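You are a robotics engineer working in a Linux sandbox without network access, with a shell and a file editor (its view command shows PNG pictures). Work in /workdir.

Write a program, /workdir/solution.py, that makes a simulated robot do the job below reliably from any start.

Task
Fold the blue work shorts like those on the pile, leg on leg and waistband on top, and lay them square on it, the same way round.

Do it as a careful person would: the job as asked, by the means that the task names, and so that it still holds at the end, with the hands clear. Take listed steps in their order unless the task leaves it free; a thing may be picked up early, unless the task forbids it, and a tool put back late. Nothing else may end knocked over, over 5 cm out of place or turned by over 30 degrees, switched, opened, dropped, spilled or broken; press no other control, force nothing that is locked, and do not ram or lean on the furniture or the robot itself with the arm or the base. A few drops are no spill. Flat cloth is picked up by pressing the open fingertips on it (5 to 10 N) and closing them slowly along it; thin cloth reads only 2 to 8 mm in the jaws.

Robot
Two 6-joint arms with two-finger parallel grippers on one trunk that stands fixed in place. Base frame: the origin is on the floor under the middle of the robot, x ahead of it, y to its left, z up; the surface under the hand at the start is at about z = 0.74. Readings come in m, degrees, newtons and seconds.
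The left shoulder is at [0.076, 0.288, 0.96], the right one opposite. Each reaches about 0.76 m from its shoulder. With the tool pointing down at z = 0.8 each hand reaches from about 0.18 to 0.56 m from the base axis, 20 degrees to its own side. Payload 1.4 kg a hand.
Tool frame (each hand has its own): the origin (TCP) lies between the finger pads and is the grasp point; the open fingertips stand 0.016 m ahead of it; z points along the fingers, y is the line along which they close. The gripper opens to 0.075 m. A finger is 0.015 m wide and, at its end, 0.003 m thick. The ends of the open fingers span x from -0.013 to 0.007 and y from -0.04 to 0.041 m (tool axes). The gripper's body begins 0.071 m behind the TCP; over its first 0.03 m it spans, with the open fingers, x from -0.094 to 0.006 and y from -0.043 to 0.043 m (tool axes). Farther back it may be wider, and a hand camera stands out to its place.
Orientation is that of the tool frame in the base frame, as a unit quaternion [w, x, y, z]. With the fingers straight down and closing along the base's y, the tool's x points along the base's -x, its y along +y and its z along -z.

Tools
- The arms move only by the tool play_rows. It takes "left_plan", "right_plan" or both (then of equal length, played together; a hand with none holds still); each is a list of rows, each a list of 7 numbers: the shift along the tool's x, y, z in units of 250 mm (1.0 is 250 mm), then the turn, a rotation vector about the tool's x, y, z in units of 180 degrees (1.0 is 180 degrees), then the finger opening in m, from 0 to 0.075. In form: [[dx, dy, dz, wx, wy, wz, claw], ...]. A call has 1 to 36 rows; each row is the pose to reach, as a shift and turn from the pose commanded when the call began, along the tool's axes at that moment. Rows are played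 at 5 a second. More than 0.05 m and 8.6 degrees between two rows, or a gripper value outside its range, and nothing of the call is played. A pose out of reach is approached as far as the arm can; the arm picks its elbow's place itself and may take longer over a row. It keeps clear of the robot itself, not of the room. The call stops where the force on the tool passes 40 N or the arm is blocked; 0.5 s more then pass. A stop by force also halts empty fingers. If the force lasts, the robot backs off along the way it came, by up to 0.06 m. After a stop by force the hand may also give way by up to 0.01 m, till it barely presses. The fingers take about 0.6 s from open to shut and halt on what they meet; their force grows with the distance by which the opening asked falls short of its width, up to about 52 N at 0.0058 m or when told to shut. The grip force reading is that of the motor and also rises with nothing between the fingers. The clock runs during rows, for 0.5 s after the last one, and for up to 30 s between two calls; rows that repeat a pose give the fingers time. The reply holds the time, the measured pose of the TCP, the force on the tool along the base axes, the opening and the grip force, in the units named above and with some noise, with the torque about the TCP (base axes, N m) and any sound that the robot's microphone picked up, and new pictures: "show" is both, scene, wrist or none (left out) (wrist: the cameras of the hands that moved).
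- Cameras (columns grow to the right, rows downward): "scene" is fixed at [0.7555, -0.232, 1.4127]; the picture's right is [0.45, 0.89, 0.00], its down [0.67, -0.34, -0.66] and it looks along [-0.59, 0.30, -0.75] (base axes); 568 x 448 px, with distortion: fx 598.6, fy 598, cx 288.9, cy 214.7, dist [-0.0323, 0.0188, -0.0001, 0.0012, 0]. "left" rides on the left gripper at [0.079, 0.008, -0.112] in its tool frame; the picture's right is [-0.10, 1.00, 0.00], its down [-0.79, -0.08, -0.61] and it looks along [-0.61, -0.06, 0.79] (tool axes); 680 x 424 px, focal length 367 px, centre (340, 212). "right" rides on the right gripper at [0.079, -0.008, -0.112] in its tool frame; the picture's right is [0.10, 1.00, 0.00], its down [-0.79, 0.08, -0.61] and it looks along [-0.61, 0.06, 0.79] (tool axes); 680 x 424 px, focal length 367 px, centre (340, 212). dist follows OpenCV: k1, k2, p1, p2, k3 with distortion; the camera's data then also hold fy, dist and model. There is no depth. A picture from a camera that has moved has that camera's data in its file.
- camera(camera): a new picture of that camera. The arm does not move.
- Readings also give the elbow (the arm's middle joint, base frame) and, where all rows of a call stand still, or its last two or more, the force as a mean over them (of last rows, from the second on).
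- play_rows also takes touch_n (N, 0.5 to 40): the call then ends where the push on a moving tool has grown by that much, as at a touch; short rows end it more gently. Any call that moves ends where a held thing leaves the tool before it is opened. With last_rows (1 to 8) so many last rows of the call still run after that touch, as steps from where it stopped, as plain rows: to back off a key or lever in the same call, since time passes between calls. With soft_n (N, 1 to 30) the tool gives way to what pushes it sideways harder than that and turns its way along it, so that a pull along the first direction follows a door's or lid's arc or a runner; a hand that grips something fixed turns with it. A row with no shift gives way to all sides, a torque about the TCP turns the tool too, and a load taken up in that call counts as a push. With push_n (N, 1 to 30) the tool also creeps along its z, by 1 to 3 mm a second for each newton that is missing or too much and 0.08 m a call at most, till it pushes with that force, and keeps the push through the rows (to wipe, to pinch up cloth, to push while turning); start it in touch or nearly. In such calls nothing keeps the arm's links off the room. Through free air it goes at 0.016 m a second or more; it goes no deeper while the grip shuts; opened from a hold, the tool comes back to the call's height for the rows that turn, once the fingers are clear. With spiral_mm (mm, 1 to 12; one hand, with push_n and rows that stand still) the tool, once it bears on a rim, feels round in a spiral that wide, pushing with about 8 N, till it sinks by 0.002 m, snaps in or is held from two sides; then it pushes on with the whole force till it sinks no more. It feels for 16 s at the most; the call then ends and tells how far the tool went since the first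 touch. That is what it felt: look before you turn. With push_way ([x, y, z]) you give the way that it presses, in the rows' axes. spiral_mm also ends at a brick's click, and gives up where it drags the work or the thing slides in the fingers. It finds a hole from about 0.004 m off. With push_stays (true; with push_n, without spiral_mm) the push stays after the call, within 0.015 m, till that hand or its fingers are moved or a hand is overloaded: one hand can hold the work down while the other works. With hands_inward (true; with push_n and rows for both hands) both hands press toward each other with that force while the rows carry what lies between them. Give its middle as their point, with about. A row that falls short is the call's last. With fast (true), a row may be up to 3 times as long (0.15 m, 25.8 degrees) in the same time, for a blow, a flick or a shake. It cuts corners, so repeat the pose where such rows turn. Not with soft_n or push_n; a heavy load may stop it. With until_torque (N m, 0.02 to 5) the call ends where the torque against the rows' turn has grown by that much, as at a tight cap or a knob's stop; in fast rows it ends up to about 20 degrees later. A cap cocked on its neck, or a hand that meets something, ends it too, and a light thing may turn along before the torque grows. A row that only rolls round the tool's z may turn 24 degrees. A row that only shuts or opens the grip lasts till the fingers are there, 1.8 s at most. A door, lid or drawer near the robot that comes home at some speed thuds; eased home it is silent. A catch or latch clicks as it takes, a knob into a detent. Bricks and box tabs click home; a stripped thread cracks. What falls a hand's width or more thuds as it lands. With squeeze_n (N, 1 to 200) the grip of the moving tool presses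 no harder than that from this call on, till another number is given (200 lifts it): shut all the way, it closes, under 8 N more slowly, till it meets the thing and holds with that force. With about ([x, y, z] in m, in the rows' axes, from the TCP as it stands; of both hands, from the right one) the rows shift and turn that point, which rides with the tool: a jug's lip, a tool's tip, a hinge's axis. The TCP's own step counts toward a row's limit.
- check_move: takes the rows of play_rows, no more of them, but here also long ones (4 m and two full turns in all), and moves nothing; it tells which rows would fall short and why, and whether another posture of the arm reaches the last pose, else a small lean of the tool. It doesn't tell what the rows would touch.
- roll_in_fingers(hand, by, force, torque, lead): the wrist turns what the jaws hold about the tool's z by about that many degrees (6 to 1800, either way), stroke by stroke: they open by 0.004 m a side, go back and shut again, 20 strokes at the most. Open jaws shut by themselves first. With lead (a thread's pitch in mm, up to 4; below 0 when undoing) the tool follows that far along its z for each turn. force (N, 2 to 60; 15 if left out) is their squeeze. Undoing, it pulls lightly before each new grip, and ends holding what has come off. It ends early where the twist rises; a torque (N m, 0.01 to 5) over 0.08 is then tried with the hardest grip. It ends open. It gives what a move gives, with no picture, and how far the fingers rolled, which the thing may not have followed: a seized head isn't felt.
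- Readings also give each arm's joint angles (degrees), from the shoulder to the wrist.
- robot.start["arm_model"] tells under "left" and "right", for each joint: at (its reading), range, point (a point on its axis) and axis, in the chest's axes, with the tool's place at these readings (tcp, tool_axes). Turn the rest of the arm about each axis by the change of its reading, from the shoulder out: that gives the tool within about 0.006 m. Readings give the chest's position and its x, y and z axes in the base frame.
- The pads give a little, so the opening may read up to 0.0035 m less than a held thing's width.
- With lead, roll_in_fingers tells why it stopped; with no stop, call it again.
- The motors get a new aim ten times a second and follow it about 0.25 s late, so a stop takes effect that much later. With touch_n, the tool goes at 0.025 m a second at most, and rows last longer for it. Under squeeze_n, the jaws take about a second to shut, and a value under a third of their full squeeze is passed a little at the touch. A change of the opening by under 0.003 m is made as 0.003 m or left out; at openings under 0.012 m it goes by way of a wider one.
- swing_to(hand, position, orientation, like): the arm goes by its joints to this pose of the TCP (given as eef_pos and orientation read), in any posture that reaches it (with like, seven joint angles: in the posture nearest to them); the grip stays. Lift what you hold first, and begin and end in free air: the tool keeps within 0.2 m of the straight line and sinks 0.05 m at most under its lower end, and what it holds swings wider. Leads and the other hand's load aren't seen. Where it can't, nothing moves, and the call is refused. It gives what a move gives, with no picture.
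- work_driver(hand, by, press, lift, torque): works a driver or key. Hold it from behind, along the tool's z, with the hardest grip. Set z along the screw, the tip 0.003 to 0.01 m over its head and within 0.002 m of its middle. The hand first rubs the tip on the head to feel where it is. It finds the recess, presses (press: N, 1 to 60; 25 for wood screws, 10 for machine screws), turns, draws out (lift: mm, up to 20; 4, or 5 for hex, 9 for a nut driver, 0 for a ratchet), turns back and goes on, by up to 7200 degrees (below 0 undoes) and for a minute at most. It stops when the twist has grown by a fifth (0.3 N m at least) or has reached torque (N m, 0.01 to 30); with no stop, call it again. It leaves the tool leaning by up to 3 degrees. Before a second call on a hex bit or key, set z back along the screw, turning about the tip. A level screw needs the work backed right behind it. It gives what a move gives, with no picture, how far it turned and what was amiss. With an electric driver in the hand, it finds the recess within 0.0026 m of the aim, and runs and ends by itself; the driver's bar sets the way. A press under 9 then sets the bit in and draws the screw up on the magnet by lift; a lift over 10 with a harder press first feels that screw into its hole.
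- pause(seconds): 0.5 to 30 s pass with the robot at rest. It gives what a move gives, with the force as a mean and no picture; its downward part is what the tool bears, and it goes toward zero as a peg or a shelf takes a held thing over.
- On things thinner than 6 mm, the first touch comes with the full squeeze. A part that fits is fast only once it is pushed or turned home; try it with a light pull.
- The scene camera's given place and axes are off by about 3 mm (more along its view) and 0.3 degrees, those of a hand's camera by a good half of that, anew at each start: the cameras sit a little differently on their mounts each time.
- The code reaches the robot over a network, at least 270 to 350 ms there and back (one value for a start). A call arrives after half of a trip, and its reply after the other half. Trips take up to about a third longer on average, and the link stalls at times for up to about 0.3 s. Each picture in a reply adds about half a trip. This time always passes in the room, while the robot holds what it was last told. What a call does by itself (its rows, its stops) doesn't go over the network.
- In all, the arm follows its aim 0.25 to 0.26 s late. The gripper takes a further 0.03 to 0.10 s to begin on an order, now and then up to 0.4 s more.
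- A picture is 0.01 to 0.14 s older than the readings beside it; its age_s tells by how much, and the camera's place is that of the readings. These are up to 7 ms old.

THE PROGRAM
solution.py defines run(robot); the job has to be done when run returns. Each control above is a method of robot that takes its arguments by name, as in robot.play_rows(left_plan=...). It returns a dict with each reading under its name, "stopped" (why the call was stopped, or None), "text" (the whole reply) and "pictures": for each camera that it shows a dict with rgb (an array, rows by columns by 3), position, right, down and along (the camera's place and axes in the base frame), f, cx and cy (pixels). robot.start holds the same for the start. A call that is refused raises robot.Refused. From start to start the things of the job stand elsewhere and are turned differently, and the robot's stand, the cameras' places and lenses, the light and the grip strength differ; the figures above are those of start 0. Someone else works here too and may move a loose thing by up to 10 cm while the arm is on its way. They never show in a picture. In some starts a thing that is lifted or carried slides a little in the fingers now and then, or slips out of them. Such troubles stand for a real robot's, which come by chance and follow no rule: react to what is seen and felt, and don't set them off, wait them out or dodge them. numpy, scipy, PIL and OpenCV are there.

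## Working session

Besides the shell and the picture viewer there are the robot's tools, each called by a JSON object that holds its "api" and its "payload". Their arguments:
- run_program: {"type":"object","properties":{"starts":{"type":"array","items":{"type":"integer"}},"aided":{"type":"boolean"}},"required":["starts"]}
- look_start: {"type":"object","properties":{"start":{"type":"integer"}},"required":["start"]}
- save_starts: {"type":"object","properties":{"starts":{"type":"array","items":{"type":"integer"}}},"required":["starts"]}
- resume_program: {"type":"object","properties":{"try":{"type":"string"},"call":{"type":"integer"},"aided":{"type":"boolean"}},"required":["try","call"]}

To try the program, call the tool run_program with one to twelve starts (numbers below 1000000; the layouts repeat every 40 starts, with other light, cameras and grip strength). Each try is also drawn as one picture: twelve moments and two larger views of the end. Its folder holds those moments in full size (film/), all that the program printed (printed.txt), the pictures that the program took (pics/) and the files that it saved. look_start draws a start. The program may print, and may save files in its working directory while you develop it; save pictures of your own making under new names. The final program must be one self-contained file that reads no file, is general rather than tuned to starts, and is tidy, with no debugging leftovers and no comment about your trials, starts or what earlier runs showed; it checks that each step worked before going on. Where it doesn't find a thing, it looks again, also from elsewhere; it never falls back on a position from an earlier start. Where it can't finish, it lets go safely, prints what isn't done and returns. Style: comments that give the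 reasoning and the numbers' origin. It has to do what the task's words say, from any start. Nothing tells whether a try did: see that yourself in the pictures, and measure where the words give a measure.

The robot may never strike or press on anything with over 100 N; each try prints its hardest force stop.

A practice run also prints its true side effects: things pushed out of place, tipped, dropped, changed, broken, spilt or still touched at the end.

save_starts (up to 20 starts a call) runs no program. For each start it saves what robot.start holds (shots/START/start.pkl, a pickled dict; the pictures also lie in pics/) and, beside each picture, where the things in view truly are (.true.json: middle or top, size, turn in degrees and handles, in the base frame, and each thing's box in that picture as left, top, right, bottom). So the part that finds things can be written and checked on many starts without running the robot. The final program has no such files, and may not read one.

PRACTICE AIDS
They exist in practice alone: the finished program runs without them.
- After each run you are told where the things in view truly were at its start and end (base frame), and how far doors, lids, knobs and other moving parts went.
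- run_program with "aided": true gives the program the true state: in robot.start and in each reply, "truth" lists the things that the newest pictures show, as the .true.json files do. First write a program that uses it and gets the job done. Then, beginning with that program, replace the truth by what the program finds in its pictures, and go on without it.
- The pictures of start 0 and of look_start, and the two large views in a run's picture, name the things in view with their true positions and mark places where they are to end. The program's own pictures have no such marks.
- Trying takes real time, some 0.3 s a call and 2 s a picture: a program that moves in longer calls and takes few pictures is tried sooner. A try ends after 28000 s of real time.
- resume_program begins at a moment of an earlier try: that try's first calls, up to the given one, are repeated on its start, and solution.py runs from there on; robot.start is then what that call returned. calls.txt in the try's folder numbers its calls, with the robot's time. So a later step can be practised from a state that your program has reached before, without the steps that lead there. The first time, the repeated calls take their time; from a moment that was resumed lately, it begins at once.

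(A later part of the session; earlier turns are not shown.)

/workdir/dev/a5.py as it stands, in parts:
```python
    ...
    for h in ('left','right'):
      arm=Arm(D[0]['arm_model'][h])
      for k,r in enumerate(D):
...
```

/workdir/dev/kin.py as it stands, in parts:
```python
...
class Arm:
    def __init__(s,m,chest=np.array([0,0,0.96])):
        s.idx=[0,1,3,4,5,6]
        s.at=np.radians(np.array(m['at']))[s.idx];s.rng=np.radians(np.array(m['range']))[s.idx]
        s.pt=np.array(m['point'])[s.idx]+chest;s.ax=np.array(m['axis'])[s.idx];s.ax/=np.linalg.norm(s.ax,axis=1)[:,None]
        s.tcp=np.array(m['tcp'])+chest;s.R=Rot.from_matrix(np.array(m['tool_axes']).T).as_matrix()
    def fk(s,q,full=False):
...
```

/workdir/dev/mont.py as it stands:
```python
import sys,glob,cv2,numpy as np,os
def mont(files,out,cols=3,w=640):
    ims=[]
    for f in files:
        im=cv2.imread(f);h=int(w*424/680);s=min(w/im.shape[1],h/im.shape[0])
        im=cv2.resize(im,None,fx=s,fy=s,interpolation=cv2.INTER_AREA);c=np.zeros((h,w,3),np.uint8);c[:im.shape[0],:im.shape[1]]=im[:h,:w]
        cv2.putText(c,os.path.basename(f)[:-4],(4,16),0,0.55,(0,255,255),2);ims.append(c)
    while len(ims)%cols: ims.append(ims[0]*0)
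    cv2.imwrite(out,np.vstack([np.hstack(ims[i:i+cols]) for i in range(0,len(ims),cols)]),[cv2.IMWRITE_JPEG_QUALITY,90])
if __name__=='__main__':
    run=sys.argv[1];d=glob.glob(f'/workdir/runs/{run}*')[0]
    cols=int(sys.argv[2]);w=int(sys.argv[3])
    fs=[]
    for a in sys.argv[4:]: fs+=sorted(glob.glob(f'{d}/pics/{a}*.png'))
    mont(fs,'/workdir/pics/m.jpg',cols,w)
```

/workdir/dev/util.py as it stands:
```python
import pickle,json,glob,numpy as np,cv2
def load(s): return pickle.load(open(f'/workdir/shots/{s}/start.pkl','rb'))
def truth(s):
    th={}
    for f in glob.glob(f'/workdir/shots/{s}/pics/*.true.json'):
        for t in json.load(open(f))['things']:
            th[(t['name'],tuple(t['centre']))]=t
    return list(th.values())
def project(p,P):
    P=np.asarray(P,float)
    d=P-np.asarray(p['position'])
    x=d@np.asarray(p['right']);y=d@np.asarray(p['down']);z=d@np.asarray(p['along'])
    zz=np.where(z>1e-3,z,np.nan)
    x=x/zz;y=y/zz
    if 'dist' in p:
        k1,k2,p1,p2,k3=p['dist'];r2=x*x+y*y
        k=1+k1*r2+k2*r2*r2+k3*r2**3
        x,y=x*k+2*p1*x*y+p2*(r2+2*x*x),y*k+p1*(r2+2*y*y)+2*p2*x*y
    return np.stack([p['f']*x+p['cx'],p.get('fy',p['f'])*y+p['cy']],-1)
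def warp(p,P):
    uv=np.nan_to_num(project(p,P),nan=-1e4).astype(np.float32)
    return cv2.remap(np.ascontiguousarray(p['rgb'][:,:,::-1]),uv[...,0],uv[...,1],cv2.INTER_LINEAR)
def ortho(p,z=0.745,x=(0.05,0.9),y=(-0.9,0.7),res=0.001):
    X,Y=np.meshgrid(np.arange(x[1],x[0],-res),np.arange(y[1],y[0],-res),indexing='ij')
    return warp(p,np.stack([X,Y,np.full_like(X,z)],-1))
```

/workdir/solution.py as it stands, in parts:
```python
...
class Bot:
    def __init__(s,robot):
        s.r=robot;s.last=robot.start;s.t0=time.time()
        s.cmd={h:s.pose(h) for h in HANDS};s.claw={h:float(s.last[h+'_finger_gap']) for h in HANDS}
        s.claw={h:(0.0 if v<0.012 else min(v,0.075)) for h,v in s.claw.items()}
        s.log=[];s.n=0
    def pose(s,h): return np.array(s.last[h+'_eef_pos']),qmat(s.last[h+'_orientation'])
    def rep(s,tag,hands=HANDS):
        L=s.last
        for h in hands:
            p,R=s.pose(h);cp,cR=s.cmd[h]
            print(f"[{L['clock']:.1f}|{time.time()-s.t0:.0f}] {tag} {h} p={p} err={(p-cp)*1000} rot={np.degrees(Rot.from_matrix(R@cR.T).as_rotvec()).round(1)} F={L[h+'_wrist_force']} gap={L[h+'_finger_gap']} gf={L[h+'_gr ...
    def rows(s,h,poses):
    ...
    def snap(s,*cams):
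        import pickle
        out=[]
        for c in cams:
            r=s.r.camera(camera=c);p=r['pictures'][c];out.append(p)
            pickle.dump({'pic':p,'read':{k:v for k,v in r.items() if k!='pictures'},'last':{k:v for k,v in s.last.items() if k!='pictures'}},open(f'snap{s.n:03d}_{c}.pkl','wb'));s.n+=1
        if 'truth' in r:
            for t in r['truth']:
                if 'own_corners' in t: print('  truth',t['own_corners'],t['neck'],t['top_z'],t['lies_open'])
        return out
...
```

```bash
cd /workdir/dev; python3 - <<'EOF'
import numpy as np,cv2
from scipy.spatial import cKDTree
o=np.load('outline2.npy')
ap=cv2.approxPolyDP((o[:,:2]*1000).astype(np.float32),1.0,True)[:,0]/1000
P=np.c_[ap,o[cKDTree(o[:,:2]).query(ap)[1],2]-0.74]
open('pattern.txt','w').write('PATTERN=np.array('+str((P*1000).round(1).tolist())+')/1000\n')
EOF
cat > lib1.py <<'EOF'
import time, pickle
import numpy as np
import cv2
from scipy.spatial.transform import Rotation as Rot
from scipy.spatial import cKDTree
from scipy.ndimage import map_coordinates
HANDS=('left','right')
DOWN=np.diag([-1.,1,-1])
TZ=0.74
np.set_printoptions(precision=3,suppress=True,linewidth=200)
_LOG=[]
def log(*a):
    if not _LOG: _LOG.append(open('log.txt','w'))
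    print(*a,file=_LOG[0],flush=True)
def A(*x): return np.array(x,float)
def rv(v): return cv2.Rodrigues(np.asarray(v,float))[0]
def rlog(R): return Rot.from_matrix(R).as_rotvec()
def Rz(a): return rv([0,0,np.radians(a)])
def lean(tilt,toward):
    a=np.radians(toward);return rv(np.radians(tilt)*A(np.sin(a),-np.cos(a),0))
def ori(yaw,tilt=0,toward=None): return lean(tilt,yaw if toward is None else toward)@Rz(yaw)@DOWN
def qmat(q): return Rot.from_quat([q[1],q[2],q[3],q[0]]).as_matrix()
class Arm:
    IDX=[0,1,3,4,5,6]
    def __init__(s,m,chest):
        i=s.IDX
        s.at=np.radians(m['at'])[i];s.rng=np.radians(m['range'])[i]
        s.pt=np.array(m['point'])[i]+chest;s.ax=np.array(m['axis'])[i];s.ax/=np.linalg.norm(s.ax,axis=1)[:,None]
        s.tcp=np.array(m['tcp'])+chest;s.R=Rot.from_matrix(np.array(m['tool_axes']).T).as_matrix()
        s.x=np.zeros(12);s.H=None
        s.lo=s.rng[:,0]+np.radians(3);s.hi=s.rng[:,1]-np.radians(3);s.lo[2]=np.radians(26)
    def fk(s,q):
        R=np.eye(3);t=np.zeros(3);pts=[];axs=[]
        for i in range(6):
            pts.append(R@s.pt[i]+t);axs.append(R@s.ax[i])
            Ri=rv(s.ax[i]*(q[i]-s.at[i]));t=t+R@(s.pt[i]-Ri@s.pt[i]);R=R@Ri
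        p=R@s.tcp+t;axs=np.array(axs)
        return p,R@s.R,np.vstack([axs.T,np.cross(axs,p-np.array(pts)).T])
    def ik(s,p,R,q=None):
        if q is None:
            d=p-s.pt[0];q=np.radians([0,25,90,55,90,0]);q[0]=np.arctan2(d[1],d[0])*s.ax[0][2]
        for _ in range(40):
            pp,RR,J=s.fk(q);e=np.r_[0.3*cv2.Rodrigues(R@RR.T)[0][:,0],p-pp]
            if np.linalg.norm(e)<3e-4: return q,True
            J[:3]*=0.3;dq=J.T@np.linalg.solve(J@J.T+1e-4*np.eye(6),e)
            n=np.clip(q+dq*min(1,0.5/np.abs(dq).max()),s.lo,s.hi)
            if np.abs(n-q).max()<1e-4: break
            q=n
        return q,False
    def err(s,q): return s.fk(q)[2]@s.x[:6]
    def reach(s,p,R,toward=None,most=90):
        d=p-s.pt[0];toward=np.degrees(np.arctan2(d[1],d[0])) if toward is None else toward
        for t in np.arange(0,most+1,3):
            if s.ik(p,lean(t,toward)@R)[1]: return lean(t,toward)@R
        log('NO REACH',p);return lean(most,toward)@R
class Bot:
    def __init__(s,robot):
        s.r=robot;s.last=robot.start;s.t0=time.time();s.n=0;s.rec=[]
        s.arm={h:Arm(MODEL[h] if 'arm_model' not in s.last else s.last['arm_model'][h],A(0,0,0.96)) for h in HANDS}
        s.cmd={h:s.read(h) for h in HANDS}
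        s.claw={h:float(s.last[h+'_finger_gap']) for h in HANDS}
        s.claw={h:(0.0 if s.last[h+'_grasp_force']>20 else min(v,0.075)) for h,v in s.claw.items()}
    def read(s,h): return np.array(s.last[h+'_eef_pos']),qmat(s.last[h+'_orientation'])
    def q(s,h): return np.radians(s.last[h+'_joint angles'])[Arm.IDX]
    def true(s,h,pose=None):
        p,R=pose or s.read(h);e=s.arm[h].err(s.q(h));return p+e[3:],rv(e[:3])@R
    def aim(s,h): return s.true(h,s.cmd[h])
    def rep(s,tag,hands=HANDS):
        L=s.last
        for h in hands:
            p,R=s.read(h);cp,cR=s.cmd[h]
            log(f"[{L['clock']:.1f}|{time.time()-s.t0:.0f}] {tag} {h[0]} p={s.true(h)[0]} e={((p-cp)*1000).round()} r={np.degrees(np.linalg.norm(rlog(R@cR.T))):.1f} F={L[h+'_wrist_force']} gap={L[h+'_finger_gap']} q={np.degrees(s.q(h)).round().astype(int)}")
        for t in L.get('truth',[]):
            if 'own_corners' in t and t['lies_open']<1: log('     truth',t['own_corners'],t['neck'],t['top_z'],t['lies_open'])
    def rows(s,h,poses):
        p0,R0=s.cmd[h]
        return [list(map(float,np.r_[R0.T@(p-p0)/0.25,rlog(R0.T@R)/np.pi,c])) for p,R,c in poses]
    def toread(s,h,poses):
        q=s.q(h);out=[]
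        for p,R,c in poses:
            q,_=s.arm[h].ik(p,R,q);e=s.arm[h].err(q);out.append((p-e[3:],rv(-e[:3])@R,c))
        return out
    def play(s,paths,raw=False,**kw):
        if not raw: paths={h:s.toread(h,v) for h,v in paths.items()}
        n=len(next(iter(paths.values())));show=kw.pop('show',None)
        for i in range(0,n,36):
            part={h:v[i:i+36] for h,v in paths.items()}
            if show and i+36>=n: kw['show']=show
            s.last=s.r.play_rows(**{h+'_plan':s.rows(h,v) for h,v in part.items()},**kw);s.keep(s.last)
            for h,v in part.items(): s.cmd[h]=v[-1][:2];s.claw[h]=v[-1][2]
            short=[l for l in s.last['text'].split('\n') if 'out of reach' in l]
            if s.last['stopped'] or short:
                log('STOP',(s.last['stopped'] or '')[:90],short)
                for h in part: s.cmd[h]=s.read(h)
                return False
        return True
    def keep(s,r):
        for c,p in r.get('pictures',{}).items():
            p['read']={k:v for k,v in s.last.items() if k not in('pictures','text','arm_model')};p['cam']=c
            p['x']={h:s.arm[h].x.copy() for h in HANDS}
            pickle.dump(p,open(f'snap{s.n:03d}_{c}.pkl','wb'));s.n+=1
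    def path(s,ways,step=0.04,turn=7.5,hold=0):
        out={h:[] for h in ways};cur={h:(*s.aim(h),s.claw[h]) for h in ways}
        for k in range(len(next(iter(ways.values())))):
            nxt={}
            for h in ways:
                w=list(ways[h][k])+[None]*2
                nxt[h]=tuple(cur[h][i] if w[i] is None else w[i] for i in range(3))
            n=max(1,*[int(np.ceil(max(np.linalg.norm(nxt[h][0]-cur[h][0])/step,np.degrees(np.linalg.norm(rlog(cur[h][1].T@nxt[h][1])))/turn))) for h in ways])
            for h in ways:
                a,b=cur[h],nxt[h];w=rlog(a[1].T@b[1])
                for i in range(1,n+1):
                    t=i/n;out[h].append((a[0]+(b[0]-a[0])*t,a[1]@rv(w*t),a[2]+(b[2]-a[2])*t))
            cur=nxt
        for h in ways: out[h]+=[out[h][-1]]*hold
        return out
    def go(s,step=0.04,turn=7.5,hold=0,tag='go',left=None,right=None,**kw):
        ways={h:(w if isinstance(w,list) else [w]) for h,w in (('left',left),('right',right)) if w is not None}
        ok=s.play(s.path(ways,step,turn,hold),**kw);s.rep(tag,list(ways));return ok
    def check(s,tag='',**ways):
        P=s.path({h:(w if isinstance(w,list) else [w]) for h,w in ways.items()},0.1,30)
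        t=s.r.check_move(**{h+'_plan':s.rows(h,s.toread(h,v)) for h,v in P.items()})['text'];log('check',tag,t[:260]);return t
    def snap(s,*cams):
        out=[]
        for c in cams:
            r=s.r.camera(camera=c);s.keep(r);out.append(r['pictures'][c])
        return out
    def view(s,h,pic):
        p,R=s.read(h);J=s.arm[h].fk(s.q(h))[2];B=np.zeros((6,12));B[:,:6]=J
        B[:3,6:9]=R;B[3:,6:9]=np.cross(R.T,p-pic['position']).T;B[3:,9:]=R
        return dict(hand=h,pic=pic,rays=rays(pic,edges(pic['rgb'])[::4]),tcp=p,B=B)
    def pinch(s,force=7,n=6,**T):
        # T: hand -> (tip point on the table, R, opening[, drift])
        tip=lambda p,R,dz: A(p[0],p[1],TZ+dz)-R@A(-0.003,0,0.016)+A(0,0,0.01*abs(R[2,0]))
        s.go(tag='down',step=0.02,**{h:[(tip(t[0],t[1],0.02),t[1],t[2]),(tip(t[0],t[1],0.002),)] for h,t in T.items()})
        P={}
        for h,t in T.items():
            p=tip(t[0],t[1],0.002);d=t[3] if len(t)>3 else np.zeros(3)
            P[h]=[(p,t[1],t[2])]*4+[(p+d*k,t[1],t[2]*(1-k)) for k in np.arange(1,n+1)/n]+[(p+d,t[1],0.0)]
        s.play(P,push_n=force,push_way=list(map(float,T[next(iter(T))][1].T@A(0,0,-1)))) if len(T)==1 else s.play(P,push_n=force)
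        s.rep('pinch',list(T))
def edges(rgb):
    im=cv2.GaussianBlur(rgb.astype(np.float32),(0,0),0.8)
    t=(im[...,2]-im[...,0])/(im[...,2]+im[...,0]+8)
    blue=(t>0.13).astype(np.uint8)
    e=np.argwhere((blue>0)&(cv2.erode(blue,np.ones((3,3)))==0)).astype(float)
    if not len(e): return np.zeros((0,2))
    s=cv2.GaussianBlur(blue.astype(np.float32),(0,0),2);gy,gx=np.gradient(s)
    ii=e.astype(int);n=-np.c_[gy[ii[:,0],ii[:,1]],gx[ii[:,0],ii[:,1]]];n/=np.linalg.norm(n,axis=1)[:,None]+1e-9
    k=np.arange(-5,5.1,0.5);S=e[:,None]+k[None,:,None]*n[:,None]
    g=lambda a: map_coordinates(a,[S[...,0],S[...,1]],order=1,mode='nearest')
    T=g(t);Rr=g(im[...,0]);D=g(im[...,0]-0.8*im[...,2])
    ok=(T[:,0]>0.15)&(T[:,-1]<-0.0)&(Rr[:,-1]>80)&(Rr[:,-1]>1.6*Rr[:,0])
    mid=(D[:,2]+D[:,-3])/2;j=np.argmax(D>mid[:,None],1).clip(1);a=np.arange(len(j))
    f=k[j-1]+0.5*(mid-D[a,j-1])/(D[a,j]-D[a,j-1]+1e-9)
    ok&=np.abs(f)<3
    return (e+f[:,None]*n)[ok][:,::-1]
def rays(p,E):
    xy=np.c_[(E[:,0]-p['cx'])/p['f'],(E[:,1]-p['cy'])/p.get('fy',p['f'])]
    if 'dist' in p and len(E): xy=cv2.undistortPoints(xy[:,None],np.eye(3),np.asarray(p['dist']))[:,0]
    return np.c_[xy,np.ones(len(E))]@np.array([p['right'],p['down'],p['along']])
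def densify(P,step=0.001):
    Q=np.vstack([P,P[:1]]);s=np.r_[0,np.cumsum(np.linalg.norm(np.diff(Q[:,:2],axis=0),axis=1))];t=np.arange(0,s[-1],step)
    D=np.stack([np.interp(t,s,Q[:,k]) for k in range(P.shape[1])],1)
    tg=np.roll(D[:,:2],-2,0)-np.roll(D[:,:2],2,0);tg/=np.linalg.norm(tg,axis=1)[:,None]
    return D,np.c_[tg[:,1],-tg[:,0]]
def calibrate(b,V,o,ang):
    D,nrm=densify(PATTERN);tree=cKDTree(D[:,:2]);M=Rz(ang)[:2,:2].T
    sig=np.r_[[0.015,0.015,0.015,0.03,0.025,0.04],[0.003]*3,[0.002]*3]
    for h in HANDS:
        W=[v for v in V if v['hand']==h];n=12+6*len(W);x=np.zeros(n);S=np.r_[sig,np.tile([0.003]*3+[0.0012]*3,len(W))]
        for sc in (0.03,0.02,0.015,0.01,0.006,0.004,0.002,0.0015,0.0012,0.0012):
            H=np.diag(1/S**2);g=x/S**2;med=[]
            for a,v in enumerate(W):
                B=np.zeros((6,n));B[:,:12]=v['B'];B[:,12+6*a:18+6*a]=np.eye(6);y=B@x
                Q=rv(y[:3]);pos=v['tcp']+Q@(v['pic']['position']-v['tcp'])+y[3:];r=v['rays']@Q.T;z=TZ+0.004
                for _ in range(2):
                    P=pos+r*((z-pos[2])/r[:,2])[:,None];U=(P[:,:2]-o[:2])@M.T;d,i=tree.query(U);z=TZ+D[i,2]
                e=np.sum((U-D[i,:2])*nrm[i],1);N=nrm[i]@M;N=np.c_[N,-np.sum(N*r[:,:2],1)/r[:,2]]
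                s=np.linalg.norm(P-pos,axis=1)/367*np.linalg.norm(N,axis=1)+0.0005
                w=1/(1+(d/(sc+s))**2)**2/(s+sc/2)**2/4
                J=np.c_[np.cross(P-v['tcp']-y[3:],N),N]@B;H+=J.T@(J*w[:,None]);g+=J.T@(w*e);med.append((d<0.002).mean())
            x-=np.linalg.solve(H,g)
        b.arm[h].x=x[:12];log('cal',h,np.degrees(x[:9]),x[9:12]*1000,np.array(med))
def frame(truth):
    t=[t for t in truth if 'own_corners' in t][0]
    c=np.array(t['own_corners']);o=(c[2]+c[3])/2;v=c[2]-c[3];v[2]=0;v/=np.linalg.norm(v);u=np.array([v[1],-v[0],0]);o[2]=TZ
    return (lambda a,b,z=0: o+a*u+b*v+A(0,0,z)),np.degrees(np.arctan2(u[1],u[0]))
def survey(b):
    G,ang=frame(b.last['truth']);V=[b.view(h,b.last['pictures'][h]) for h in HANDS];y0=G(0.25,0)[1]
    for x,y,z,yaw,tilt in [(0.22,0.22,1.0,0,-8),(0.42,0.28,0.97,-75,0),(0.50,0.22,0.88,-10,8)]:
        b.go(left=(A(x,y+y0/2,z),ori(yaw,tilt),0.075),right=(A(x,-y+y0/2,z),ori(-yaw,tilt),0.075),hold=1,show='wrist',step=0.047,turn=8.2,tag='survey')
        V+=[b.view(h,b.last['pictures'][h]) for h in HANDS]
    calibrate(b,V,G(0,0),ang)
    return G,ang
def which(robot):
    p=robot.start['pictures']['scene']['position']
    return min(CAMS,key=lambda k:np.linalg.norm(p-CAMS[k]))
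EOF
python3 - <<'EOF'
from util import *
s='CAMS='+repr({k:load(k)['pictures']['scene']['position'].tolist() for k in range(40)})+'\nMODEL='+repr(load(0)['arm_model'])+'\n'
open('consts.txt','w').write(s)
EOF
cat > e3.py <<'EOF'
def centre_lift(b,G,ang,mode):
    L,R=b.arm['left'],b.arm['right']
    pl=G(0.385,-0.003);Rl=L.reach(pl+A(0,0,0.03),ori(ang),ang)
    if mode==0: pr=G(0.028,0);Rr=ori(ang,-8);op=0.04
    else: pr=G(0.012,0);Rr=ori(ang+90);op=0.05
    b.go(left=(pl+A(0,0,0.06),Rl,0.075),right=[(pr+A(0.02,0,0.08),Rr,op)],show='wrist')
    b.pinch(left=(pl,Rl,0.075));b.pinch(right=(pr,Rr,op))
    b.snap('left','right')
    def at(v,hl,hr):
        a=G(0.375,v,hl+0.016);c=G(0.03,v,hr+0.016)
        return (a,L.reach(a,ori(ang))),(c,R.reach(c,ori(ang+(0 if mode==0 else 60))))
    def run(pts,**kw):
        W=[at(*p) for p in pts];b.go(left=[w[0] for w in W],right=[w[1] for w in W],step=0.03,**kw)
    run([(0,0.03,0.03),(-0.03,0.12,0.11)],show='both')
    run([(-0.07,0.22,0.18),(-0.12,0.31,0.22)],show='both',hold=2)
    run([(-0.04,0.27,0.20),(0.04,0.17,0.14)],show='both')
    run([(0.12,0.07,0.06),(0.18,0.012,0.012)],show='both')
    b.go(left=(None,None,0.04),right=(None,None,0.04),hold=2)
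    b.go(left=[(G(0.36,0.2,0.1),),(A(0.4,0.33,0.97),ori(-70),0.075)],right=[(G(0.04,0.18,0.1),),(A(0.2,-0.1,1.0),ori(10,-5),0.075)],show='both')
def edge_test(b,G,ang):
    L,R=b.arm['left'],b.arm['right']
    pl=G(0.435,0.31);Rl=L.reach(pl+A(0,0,0.03),ori(ang),ang)
    b.go(left=(pl+A(0,0,0.06),Rl,0.05),right=(A(0.42,-0.15,0.9),ori(80,20)),show='wrist')
    b.pinch(left=(pl,Rl,0.05));b.snap('left')
    b.go(left=(pl+A(-0.02,-0.03,0.1),),step=0.03,show='wrist');b.snap('right')
    H=A(0.47,0.06,0.95)
    b.go(left=(H,ori(-90,65)),right=(H+A(0,-0.14,0.0),ori(90,65)),step=0.03,show='both',hold=2)
    for d in (0.06,0.04,0.02): b.check(d,right=(H+A(0,-d,0.0),ori(90,65),0.04))
    b.go(right=(H+A(0,-0.07,0.0),ori(90,65)),show='wrist')
def ply_test(b,G,ang):
    L,R=b.arm['left'],b.arm['right']
    pl=G(0.06,0.08);Rl=ori(ang)
    b.go(left=(pl+A(0,0,0.06),Rl,0.04),right=(A(0.3,-0.25,0.86),ori(100,35)),show='wrist')
    b.pinch(left=(pl,Rl,0.04));b.snap('left')
    b.go(left=(pl+A(0.02,0,0.09),),step=0.03,show='both');b.snap('right')
    b.go(left=[(pl+A(0,0,0.025),),(None,None,0.05),(),(pl+A(0,0,0.09),)],step=0.03,show='wrist')
    pl=G(0.40,0.17);Rl=L.reach(pl+A(0,0,0.03),ori(ang),ang)
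    b.go(left=(pl+A(0,0,0.06),Rl,0.02),right=(A(0.62,-0.1,0.82),ori(100,35)))
    b.pinch(left=(pl,Rl,0.02),n=4);b.snap('left')
    b.go(left=(pl+A(-0.02,0,0.09),),step=0.03,show='both');b.snap('right')
def standard(b,G,ang):
    L,R=b.arm['left'],b.arm['right']
    pl=G(0.455,0.305);Rl=L.reach(pl+A(0,0,0.03),ori(ang),ang)
    pr=G(0.012,0.165);Rr=R.reach(pr+A(0,0,0.03),ori(ang+90),ang+90)
    b.go(left=(pl+A(0,0,0.06),Rl,0.04),right=[(pr+A(0.02,0,0.08),Rr,0.04)][0],show='wrist')
    b.pinch(left=(pl,Rl,0.04));b.pinch(right=(pr,Rr,0.04));b.snap('left','right')
    def run(angs,**kw):
        a=[G(0.45,0.29*np.cos(np.radians(t)),0.016+0.27*np.sin(np.radians(t))) for t in angs]
        c=[G(0.025,0.165*np.cos(np.radians(t)),0.016+0.155*np.sin(np.radians(t))) for t in angs]
        b.go(left=[(p,L.reach(p,ori(ang))) for p in a],right=[(p,R.reach(p,ori(ang+90),ang+90)) for p in c],step=0.03,**kw)
    run([15,30,45],show='both');run([60,75,90],show='both');run([105,120],show='both')
def run(robot):
    k=which(robot);b=Bot(robot);G,ang=survey(b)
    {9:lambda:centre_lift(b,G,ang,0),6:lambda:centre_lift(b,G,ang,1),2:lambda:edge_test(b,G,ang),27:lambda:ply_test(b,G,ang),20:lambda:standard(b,G,ang)}[k]()
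EOF
cat > mk.sh <<'EOF'
#!/bin/bash
cd /workdir/dev; cat lib1.py pattern.txt consts.txt "$@" > ../solution.py; python3 -m py_compile ../solution.py && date
EOF
chmod +x mk.sh; ./mk.sh e3.py
```

```text
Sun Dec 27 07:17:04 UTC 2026
```

{"api": "run_program", "payload": {"starts": [9,6,2,27,20], "aided": true}}

```text
start 9: the program ran to its end; ended at 47 s after 16 calls; force stops 0; side effects: work shorts is still touched; picture: runs/006_start9/film.png
truly, at the start (base frame, m): blue work shorts middle [0.426, 0.0, 0.743], its own corners (two of the hem, then the upper outer ends) [[0.685, -0.3, 0.746], [0.641, 0.333, 0.746], [0.171, 0.181, 0.747], [0.199, -0.211, 0.751]], the middle of its top edge [0.185, -0.017, 0.742], 100% lying open; folded blue shorts middle [0.402, -0.512, 0.764], turned -90.0 degrees; folded blue shorts middle [0.382, -0.513, 0.748], turned -93.0 degrees
truly, at the end (base frame, m): blue work shorts middle [0.366, 0.003, 0.75], its own corners (two of the hem, then the upper outer ends) [[0.59, -0.206, 0.76], [0.515, 0.261, 0.749], [0.137, 0.011, 0.752], [0.17, -0.032, 0.775]], the middle of its top edge [0.166, -0.072, 0.75], 62% lying open

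start 6: the program crashed; ended at 24 s after 8 calls; force stops 0; side effects: work shorts is still touched; picture: runs/006_start6/film.png
truly, at the start (base frame, m): blue work shorts middle [0.426, 0.0, 0.743], its own corners (two of the hem, then the upper outer ends) [[0.685, -0.3, 0.746], [0.641, 0.333, 0.746], [0.171, 0.181, 0.747], [0.199, -0.211, 0.751]], the middle of its top edge [0.185, -0.017, 0.742], 100% lying open; folded blue shorts middle [0.388, -0.521, 0.764], turned -95.0 degrees; folded blue shorts middle [0.369, -0.514, 0.748], turned -98.0 degrees
truly, at the end (base frame, m): blue work shorts middle [0.434, -0.009, 0.742], its own corners (two of the hem, then the upper outer ends) [[0.687, -0.298, 0.744], [0.67, 0.297, 0.743], [0.19, 0.184, 0.745], [0.2, -0.21, 0.75]], the middle of its top edge [0.189, -0.015, 0.742], 100% lying open
Traceback (most recent call last):
  File "solution.py", line 255, in run
    {9:lambda:centre_lift(b,G,ang,0),6:lambda:centre_lift(b,G,ang,1),2:lambda:edge_test(b,G,ang),27:lambda:ply_test(b,G,ang),20:lambda:standard(b,G,ang)}[k]()
    ~~~~~~~~~~~~~~~~~~~~~~~~~~~~~~~~~~~~~~~~~~~~~~~~~~~~~~~~~~~~~~~~~~~~~~~~~~~~~~~~~~~~~~~~~~~~~~~~~~~~~~~~~~~~~~~~~~~~~~~~~~~~~~~~~~~~~~~~~~~~~~~~~~~~~~~~^^
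  File "solution.py", line 255, in <lambda>
    {9:lambda:centre_lift(b,G,ang,0),6:lambda:centre_lift(b,G,ang,1),2:lambda:edge_test(b,G,ang),27:lambda:ply_test(b,G,ang),20:lambda:standard(b,G,ang)}[k]()
                                              ~~~~~~~~~~~^^^^^^^^^^^
  File "solution.py", line 208, in centre_lift
    b.pinch(left=(pl,Rl,0.075));b.pinch(right=(pr,Rr,op))
                                ~~~~~~~^^^^^^^^^^^^^^^^^^
  File "solution.py", line 140, in pinch
    s.play(P,push_n=force,push_way=list(map(float,T[next(iter(T))][1].T@A(0,0,-1)))) if len(T)==1 else s.play(P,push_n=force)
    ~~~~~~^^^^^^^^^^^^^^^^^^^^^^^^^^^^^^^^^^^^^^^^^^^^^^^^^^^^^^^^^^^^^^^^^^^^^^^^^^
  File "solution.py", line 89, in play
    s.last=s.r.play_rows(**{h+'_plan':s.rows(h,v) for h,v in part.items()},**kw);s.keep(s.last)
           ~~~~~~~~~~~~~^^^^^^^^^^^^^^^^^^^^^^^^^^^^^^^^^^^^^^^^^^^^^^^^^^^^^^^^
Refused: row 1 steps farther than a row can; nothing moved

start 2: the program ran to its end; ended at 27 s after 14 calls; force stops 0; side effects: work shorts is still touched; picture: runs/006_start2/film.png
truly, at the start (base frame, m): blue work shorts middle [0.426, 0.0, 0.743], its own corners (two of the hem, then the upper outer ends) [[0.685, -0.3, 0.746], [0.641, 0.333, 0.746], [0.171, 0.181, 0.747], [0.199, -0.211, 0.751]], the middle of its top edge [0.185, -0.017, 0.742], 100% lying open; folded blue shorts middle [0.376, -0.523, 0.764], turned -94.0 degrees; folded blue shorts middle [0.356, -0.518, 0.748], turned -97.0 degrees
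truly, at the end (base frame, m): blue work shorts middle [0.418, -0.021, 0.759], its own corners (two of the hem, then the upper outer ends) [[0.682, -0.299, 0.745], [0.506, 0.044, 0.931], [0.184, 0.196, 0.745], [0.205, -0.197, 0.75]], the middle of its top edge [0.194, -0.003, 0.742], 79% lying open

start 27: the program crashed; ended at 18 s after 9 calls; force stops 0; side effects: none; picture: runs/006_start27/film.png
truly, at the start (base frame, m): blue work shorts middle [0.426, 0.0, 0.743], its own corners (two of the hem, then the upper outer ends) [[0.685, -0.3, 0.746], [0.641, 0.333, 0.746], [0.171, 0.181, 0.747], [0.199, -0.211, 0.751]], the middle of its top edge [0.185, -0.017, 0.742], 100% lying open
truly, at the end (base frame, m): blue work shorts middle [0.425, 0.001, 0.742], its own corners (two of the hem, then the upper outer ends) [[0.683, -0.301, 0.744], [0.64, 0.333, 0.744], [0.171, 0.179, 0.746], [0.197, -0.207, 0.75]], the middle of its top edge [0.185, -0.013, 0.742], 100% lying open; folded blue shorts middle [0.339, -0.511, 0.764], turned -92.0 degrees; folded blue shorts middle [0.319, -0.51, 0.748], turned -95.0 degrees
Traceback (most recent call last):
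  File "solution.py", line 255, in run
    {9:lambda:centre_lift(b,G,ang,0),6:lambda:centre_lift(b,G,ang,1),2:lambda:edge_test(b,G,ang),27:lambda:ply_test(b,G,ang),20:lambda:standard(b,G,ang)}[k]()
    ~~~~~~~~~~~~~~~~~~~~~~~~~~~~~~~~~~~~~~~~~~~~~~~~~~~~~~~~~~~~~~~~~~~~~~~~~~~~~~~~~~~~~~~~~~~~~~~~~~~~~~~~~~~~~~~~~~~~~~~~~~~~~~~~~~~~~~~~~~~~~~~~~~~~~~~~^^
  File "solution.py", line 255, in <lambda>
    {9:lambda:centre_lift(b,G,ang,0),6:lambda:centre_lift(b,G,ang,1),2:lambda:edge_test(b,G,ang),27:lambda:ply_test(b,G,ang),20:lambda:standard(b,G,ang)}[k]()
                                                                                                           ~~~~~~~~^^^^^^^^^
  File "solution.py", line 237, in ply_test
    b.go(left=[(pl+A(0,0,0.025),),(None,None,0.05),(),(pl+A(0,0,0.09),)],step=0.03,show='wrist')
    ~~~~^^^^^^^^^^^^^^^^^^^^^^^^^^^^^^^^^^^^^^^^^^^^^^^^^^^^^^^^^^^^^^^^^^^^^^^^^^^^^^^^^^^^^^^^
  File "solution.py", line 119, in go
    ok=s.play(s.path(ways,step,turn,hold),**kw);s.rep(tag,list(ways));return ok
              ~~~~~~^^^^^^^^^^^^^^^^^^^^^
  File "solution.py", line 108, in path
    nxt[h]=tuple(cur[h][i] if w[i] is None else w[i] for i in range(3))
           ~~~~~^^^^^^^^^^^^^^^^^^^^^^^^^^^^^^^^^^^^^^^^^^^^^^^^^^^^^^^
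  File "solution.py", line 108, in <genexpr>
    nxt[h]=tuple(cur[h][i] if w[i] is None else w[i] for i in range(3))
                              ~^^^
IndexError: list index out of range

start 20: the program crashed; ended at 21 s after 8 calls; force stops 0; side effects: work shorts is still touched; picture: runs/006_start20/film.png
truly, at the start (base frame, m): blue work shorts middle [0.426, 0.0, 0.743], its own corners (two of the hem, then the upper outer ends) [[0.685, -0.3, 0.746], [0.641, 0.333, 0.746], [0.171, 0.181, 0.747], [0.199, -0.211, 0.751]], the middle of its top edge [0.185, -0.017, 0.742], 100% lying open
truly, at the end (base frame, m): blue work shorts middle [0.43, 0.006, 0.742], its own corners (two of the hem, then the upper outer ends) [[0.683, -0.3, 0.745], [0.639, 0.324, 0.741], [0.175, 0.186, 0.745], [0.204, -0.205, 0.75]], the middle of its top edge [0.19, -0.011, 0.742], 100% lying open
Traceback (most recent call last):
  File "solution.py", line 255, in run
    {9:lambda:centre_lift(b,G,ang,0),6:lambda:centre_lift(b,G,ang,1),2:lambda:edge_test(b,G,ang),27:lambda:ply_test(b,G,ang),20:lambda:standard(b,G,ang)}[k]()
    ~~~~~~~~~~~~~~~~~~~~~~~~~~~~~~~~~~~~~~~~~~~~~~~~~~~~~~~~~~~~~~~~~~~~~~~~~~~~~~~~~~~~~~~~~~~~~~~~~~~~~~~~~~~~~~~~~~~~~~~~~~~~~~~~~~~~~~~~~~~~~~~~~~~~~~~~^^
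  File "solution.py", line 255, in <lambda>
    {9:lambda:centre_lift(b,G,ang,0),6:lambda:centre_lift(b,G,ang,1),2:lambda:edge_test(b,G,ang),27:lambda:ply_test(b,G,ang),20:lambda:standard(b,G,ang)}[k]()
                                                                                                                                       ~~~~~~~~^^^^^^^^^
  File "solution.py", line 247, in standard
    b.pinch(left=(pl,Rl,0.04));b.pinch(right=(pr,Rr,0.04));b.snap('left','right')
                               ~~~~~~~^^^^^^^^^^^^^^^^^^^^
  File "solution.py", line 140, in pinch
    s.play(P,push_n=force,push_way=list(map(float,T[next(iter(T))][1].T@A(0,0,-1)))) if len(T)==1 else s.play(P,push_n=force)
    ~~~~~~^^^^^^^^^^^^^^^^^^^^^^^^^^^^^^^^^^^^^^^^^^^^^^^^^^^^^^^^^^^^^^^^^^^^^^^^^^
  File "solution.py", line 89, in play
    s.last=s.r.play_rows(**{h+'_plan':s.rows(h,v) for h,v in part.items()},**kw);s.keep(s.last)
           ~~~~~~~~~~~~~^^^^^^^^^^^^^^^^^^^^^^^^^^^^^^^^^^^^^^^^^^^^^^^^^^^^^^^^
Refused: row 1 steps farther than a row can; nothing moved
```

```bash
cd /workdir/runs; for s in 9 2 27 20; do echo == $s; grep -v survey 006_start$s/log.txt | cut -c1-230; done; cd ../dev; python3 - <<'EOF'
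from mont import mont
import glob
f=lambda s: [x for x in sorted(glob.glob(f'/workdir/runs/006_start{s}/pics/*.png')) if x.split('/')[-1][:3]>'003']
mont(f(2)+f(27),'/workdir/pics/m.jpg',4,480)
mont(f(9),'/workdir/pics/m2.jpg',4,480)
EOF
```

```text
== 9
cal left [ 0.103  0.854 -0.138  0.371  0.461  0.787 -0.051 -0.074 -0.013] [-4.321  0.293 -1.576] [0.981 0.992 0.997 1.   ]
cal right [ 0.971  0.273 -0.302 -1.274  1.722 -3.828 -0.103 -0.188 -0.032] [-0.769  0.661 -1.141] [0.674 0.601 0.917 0.874]
[11.4|18] go l p=[0.571 0.008 0.804] e=[ 1. -1.  4.] r=0.8 F=[-5.4, 4.3, 0.4] gap=0.0749 q=[ 32  75  24  56 104  32]
[11.4|18] go r p=[ 0.233 -0.013  0.822] e=[1. 0. 2.] r=0.4 F=[1.6, 1.5, -0.5] gap=0.0403 q=[ 50  33 101  53  83  50]
[13.2|22] down l p=[0.559 0.008 0.761] e=[ 0. -0.  2.] r=0.1 F=[3.2, -2.5, -0.3] gap=0.0749 q=[ 32  72  41  44 105  33]
[18.7|76] pinch l p=[0.57  0.006 0.754] e=[10. -2. -5.] r=2.8 F=[-3.5, 2.7, 7.4] gap=0.0 q=[ 32  72  42  40 106  32]
[20.3|86] down r p=[ 0.214 -0.012  0.763] e=[2. 1. 4.] r=0.4 F=[0.4, 1.0, 0.4] gap=0.0403 q=[ 52  39 108  40  82  53]
[29.2|135] pinch r p=[ 0.214 -0.008  0.759] e=[ 2.  6. -0.] r=1.1 F=[1.5, -0.9, 9.5] gap=0.0074 q=[ 52  39 107  39  82  53]
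     truth [[0.67, -0.307, 0.743], [0.675, 0.29, 0.743], [0.195, 0.175, 0.745], [0.191, -0.185, 0.75]] [0.199, -0.005, 0.742] 0.759 0.98
[32.8|155] go l p=[ 0.56  -0.015  0.838] e=[ -1.   3. -38.] r=0.6 F=[6.9, -3.7, 0.9] gap=0.0 q=[29 61 47 42 88 33]
[32.8|155] go r p=[ 0.216 -0.043  0.846] e=[ -0.   0. -20.] r=0.4 F=[0.4, 0.5, -2.1] gap=0.007 q=[ 52  19 114  48  88  53]
     truth [[0.667, -0.303, 0.744], [0.618, 0.293, 0.743], [0.16, 0.106, 0.744], [0.186, -0.189, 0.749]] [0.202, -0.04, 0.828] 0.843 0.92
[36.4|173] go l p=[ 0.568 -0.106  1.026] e=[  0.   1. -40.] r=0.8 F=[-3.2, 2.7, -1.1] gap=0.0 q=[35 46 50 25 87 40]
[36.4|173] go r p=[ 0.223 -0.133  0.956] e=[ -0.   0. -20.] r=0.4 F=[0.1, 0.9, -1.8] gap=0.0067 q=[ 39  -1 111  71  89  40]
     truth [[0.659, -0.285, 0.745], [0.501, 0.257, 0.75], [0.166, -0.07, 0.781], [0.181, -0.19, 0.768]] [0.191, -0.129, 0.749] 0.951 0.74
[39.6|187] go l p=[0.558 0.051 0.893] e=[  2.  -0. -33.] r=0.7 F=[-1.7, 0.7, -0.4] gap=0.0 q=[24 56 42 57 88 28]
[39.6|187] go r p=[0.212 0.025 0.881] e=[ -0.  -1. -15.] r=0.6 F=[-0.6, -3.5, -1.2] gap=0.0067 q=[58 28 93 61 88 59]
     truth [[0.641, -0.285, 0.753], [0.501, 0.258, 0.75], [0.158, -0.06, 0.757], [0.197, -0.124, 0.783]] [0.187, -0.127, 0.75] 0.873 0.69
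[42.7|203] go l p=[0.548 0.177 0.749] e=[  2. -15. -18.] r=2.2 F=[-10.2, 1.5, 0.6] gap=0.0 q=[12 74 36 63 88 15]
[42.7|203] go r p=[0.204 0.16  0.762] e=[ 2. -6. -6.] r=1.0 F=[2.6, 0.8, 5.0] gap=0.007 q=[67 66 54 63 88 68]
     truth [[0.59, -0.206, 0.76], [0.515, 0.263, 0.747], [0.138, 0.014, 0.752], [0.17, -0.023, 0.774]] [0.166, -0.069, 0.753] 0.795 0.62
[45.1|217] go l p=[0.551 0.178 0.75 ] e=[  5. -13. -17.] r=2.5 F=[-7.9, -0.7, 2.0] gap=0.04 q=[12 75 35 64 88 15]
[45.1|217] go r p=[0.201 0.16  0.761] e=[-1. -6. -7.] r=1.6 F=[0.6, -0.8, 6.5] gap=0.0397 q=[67 66 53 64 88 68]
     truth [[0.59, -0.206, 0.76], [0.515, 0.263, 0.748], [0.137, 0.011, 0.752], [0.17, -0.032, 0.775]] [0.166, -0.072, 0.75] 0.795 0.62
STOP  ['right hand out of reach, approached as far as the arm can: row 1 (row 1: the arm would meet the other arm; short by 0.027 m and 0.0 degrees)']
[46.1|226] go l p=[0.534 0.198 0.76 ] e=[0. 0. 0.] r=0.0 F=[7.2, -1.4, 0.3] gap=0.04 q=[10 70 42 64 89 14]
[46.1|226] go r p=[0.203 0.163 0.762] e=[0. 0. 0.] r=0.0 F=[0.4, -1.6, 0.7] gap=0.04 q=[67 66 53 64 88 68]
     truth [[0.59, -0.206, 0.76], [0.515, 0.261, 0.749], [0.137, 0.011, 0.752], [0.17, -0.032, 0.775]] [0.166, -0.072, 0.75] 0.795 0.62
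== 2
cal left [ 0.051  0.129  0.015 -0.827  0.097  0.614  0.047 -0.199  0.006] [-0.99  -0.681 -1.342] [0.995 0.991 1.    1.   ]
cal right [ 0.165 -0.246 -0.096 -1.371  0.094  0.387 -0.049 -0.095  0.025] [ 1.148 -1.48  -1.346] [0.733 0.593 0.95  0.893]
[12.2|17] go l p=[0.599 0.323 0.805] e=[ 2. -2.  5.] r=1.2 F=[-0.7, -0.9, 1.4] gap=0.0493 q=[-2 77 20 71 90  1]
[12.2|17] go r p=[ 0.422 -0.152  0.899] e=[ 2. -2. -1.] r=0.3 F=[2.5, 1.0, 1.1] gap=0.0751 q=[ 20  24  94  54  73 -58]
[14.0|26] down l p=[0.585 0.323 0.758] e=[-6. -2. -1.] r=1.2 F=[3.9, 0.0, 1.4] gap=0.0493 q=[-3 74 37 59 90  1]
[17.4|65] pinch l p=[0.59  0.319 0.758] e=[-0. -6. -2.] r=1.2 F=[0.1, -0.5, 6.5] gap=0.0023 q=[-2 72 40 56 89  1]
[19.4|79] go l p=[0.576 0.295 0.813] e=[ -0.  -1. -27.] r=0.1 F=[3.9, 0.8, -0.7] gap=0.0023 q=[ 0 64 43 61 91  4]
     truth [[0.682, -0.299, 0.745], [0.607, 0.329, 0.785], [0.183, 0.196, 0.745], [0.205, -0.197, 0.75]] [0.194, -0.003, 0.742] 0.807 0.99
[24.1|109] go l p=[0.469 0.061 0.929] e=[ -1.   1. -21.] r=1.2 F=[-1.4, 0.5, -0.3] gap=0.0023 q=[ 15  29  94  28  30 -58]
[24.1|109] go r p=[ 0.467 -0.08   0.95 ] e=[-3.  0.  1.] r=0.4 F=[-1.6, -0.3, 0.7] gap=0.0751 q=[ 12  28  91  39  28 -64]
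     truth [[0.682, -0.299, 0.745], [0.506, 0.044, 0.931], [0.184, 0.196, 0.745], [0.205, -0.197, 0.75]] [0.194, -0.003, 0.742] 0.944 0.79
check 0.06 every row is in reach
check 0.04 every row is in reach
check 0.02 every row is in reach
[26.9|123] go r p=[ 0.465 -0.009  0.953] e=[-5.  1.  3.] r=0.7 F=[-1.1, -0.5, 1.1] gap=0.0751 q=[ 21  29  92  23  32 -48]
     truth [[0.682, -0.299, 0.745], [0.506, 0.044, 0.931], [0.184, 0.196, 0.745], [0.205, -0.197, 0.75]] [0.194, -0.003, 0.742] 0.943 0.79
== 27
cal left [-0.518  0.25  -0.193  0.083 -1.681 -1.142  0.079 -0.175 -0.009] [-0.968  0.913 -1.905] [1.    0.965 0.997 1.   ]
cal right [-1.277 -0.102  0.113 -0.591 -2.965  1.216 -0.135 -0.266  0.016] [-0.308 -0.558 -1.019] [0.793 0.713 0.972 0.996]
[12.6|19] go l p=[0.24 0.07 0.8 ] e=[ 1.  1. -0.] r=0.4 F=[1.7, -1.3, -0.2] gap=0.04 q=[ 46  23 120  37  92  51]
[12.6|19] go r p=[ 0.302 -0.25   0.859] e=[ 2. -0. -0.] r=0.3 F=[2.7, 0.6, -0.3] gap=0.0751 q=[   0    6  129   54   59 -105]
[14.4|25] down l p=[0.235 0.069 0.761] e=[-1.  1.  3.] r=0.3 F=[-0.5, 1.1, 1.8] gap=0.04 q=[ 47  29 124  27  92  51]
STOP  ["left hand out of reach, approached as far as the arm can: row 1 (row 1: the arm would meet the robot's body; short by 0.0 m and 0.0 degrees)"]
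[15.5|37] pinch l p=[0.235 0.07  0.76 ] e=[0. 0. 0.] r=0.0 F=[-0.4, 0.6, 1.7] gap=0.04 q=[ 47  29 124  27  92  51]
[17.5|60] go l p=[0.254 0.069 0.822] e=[-5.  0. -8.] r=0.7 F=[0.3, -1.3, -1.4] gap=0.0 q=[ 44  23 115  43  92  49]
== 20
cal left [-0.556  1.281 -0.693  1.945 -0.481  0.565 -0.061 -0.103  0.012] [-4.344 -1.23  -2.568] [0.99  0.983 0.924 1.   ]
cal right [ 0.77   0.054 -0.275 -1.393  2.005  1.478 -0.163 -0.282  0.01 ] [-0.34  -0.078 -1.413] [0.656 0.552 0.973 0.963]
STOP  ['right hand out of reach, approached as far as the arm can: row 12 (row 12: the arm would meet the other arm; short by 0.019 m and 3.0 degrees)']
[12.3|16] go l p=[0.617 0.321 0.8  ] e=[0. 0. 0.] r=0.0 F=[-8.3, -0.9, -0.5] gap=0.0405 q=[-2 72 30 57 91  1]
[12.3|16] go r p=[0.22  0.134 0.822] e=[0. 0. 0.] r=0.0 F=[-0.9, -4.1, -1.0] gap=0.0405 q=[ 71  60  50  71  88 -20]
[14.2|19] down l p=[0.607 0.323 0.753] e=[-3.  2. -7.] r=0.9 F=[0.4, -0.8, -0.4] gap=0.0405 q=[-2 71 43 47 91  1]
[18.9|75] pinch l p=[0.614 0.317 0.752] e=[ 5. -4. -6.] r=1.8 F=[-2.2, 0.4, 6.0] gap=0.0032 q=[-2 70 45 43 90  2]
STOP  ['right hand out of reach, approached as far as the arm can: row 1 (row 1: the arm would meet the other arm; short by 0.013 m and 1.0 degrees)']
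[20.0|84] down r p=[0.219 0.135 0.822] e=[0. 0. 0.] r=0.0 F=[-2.2, -4.7, 0.5] gap=0.0405 q=[ 71  61  49  71  88 -20]
```

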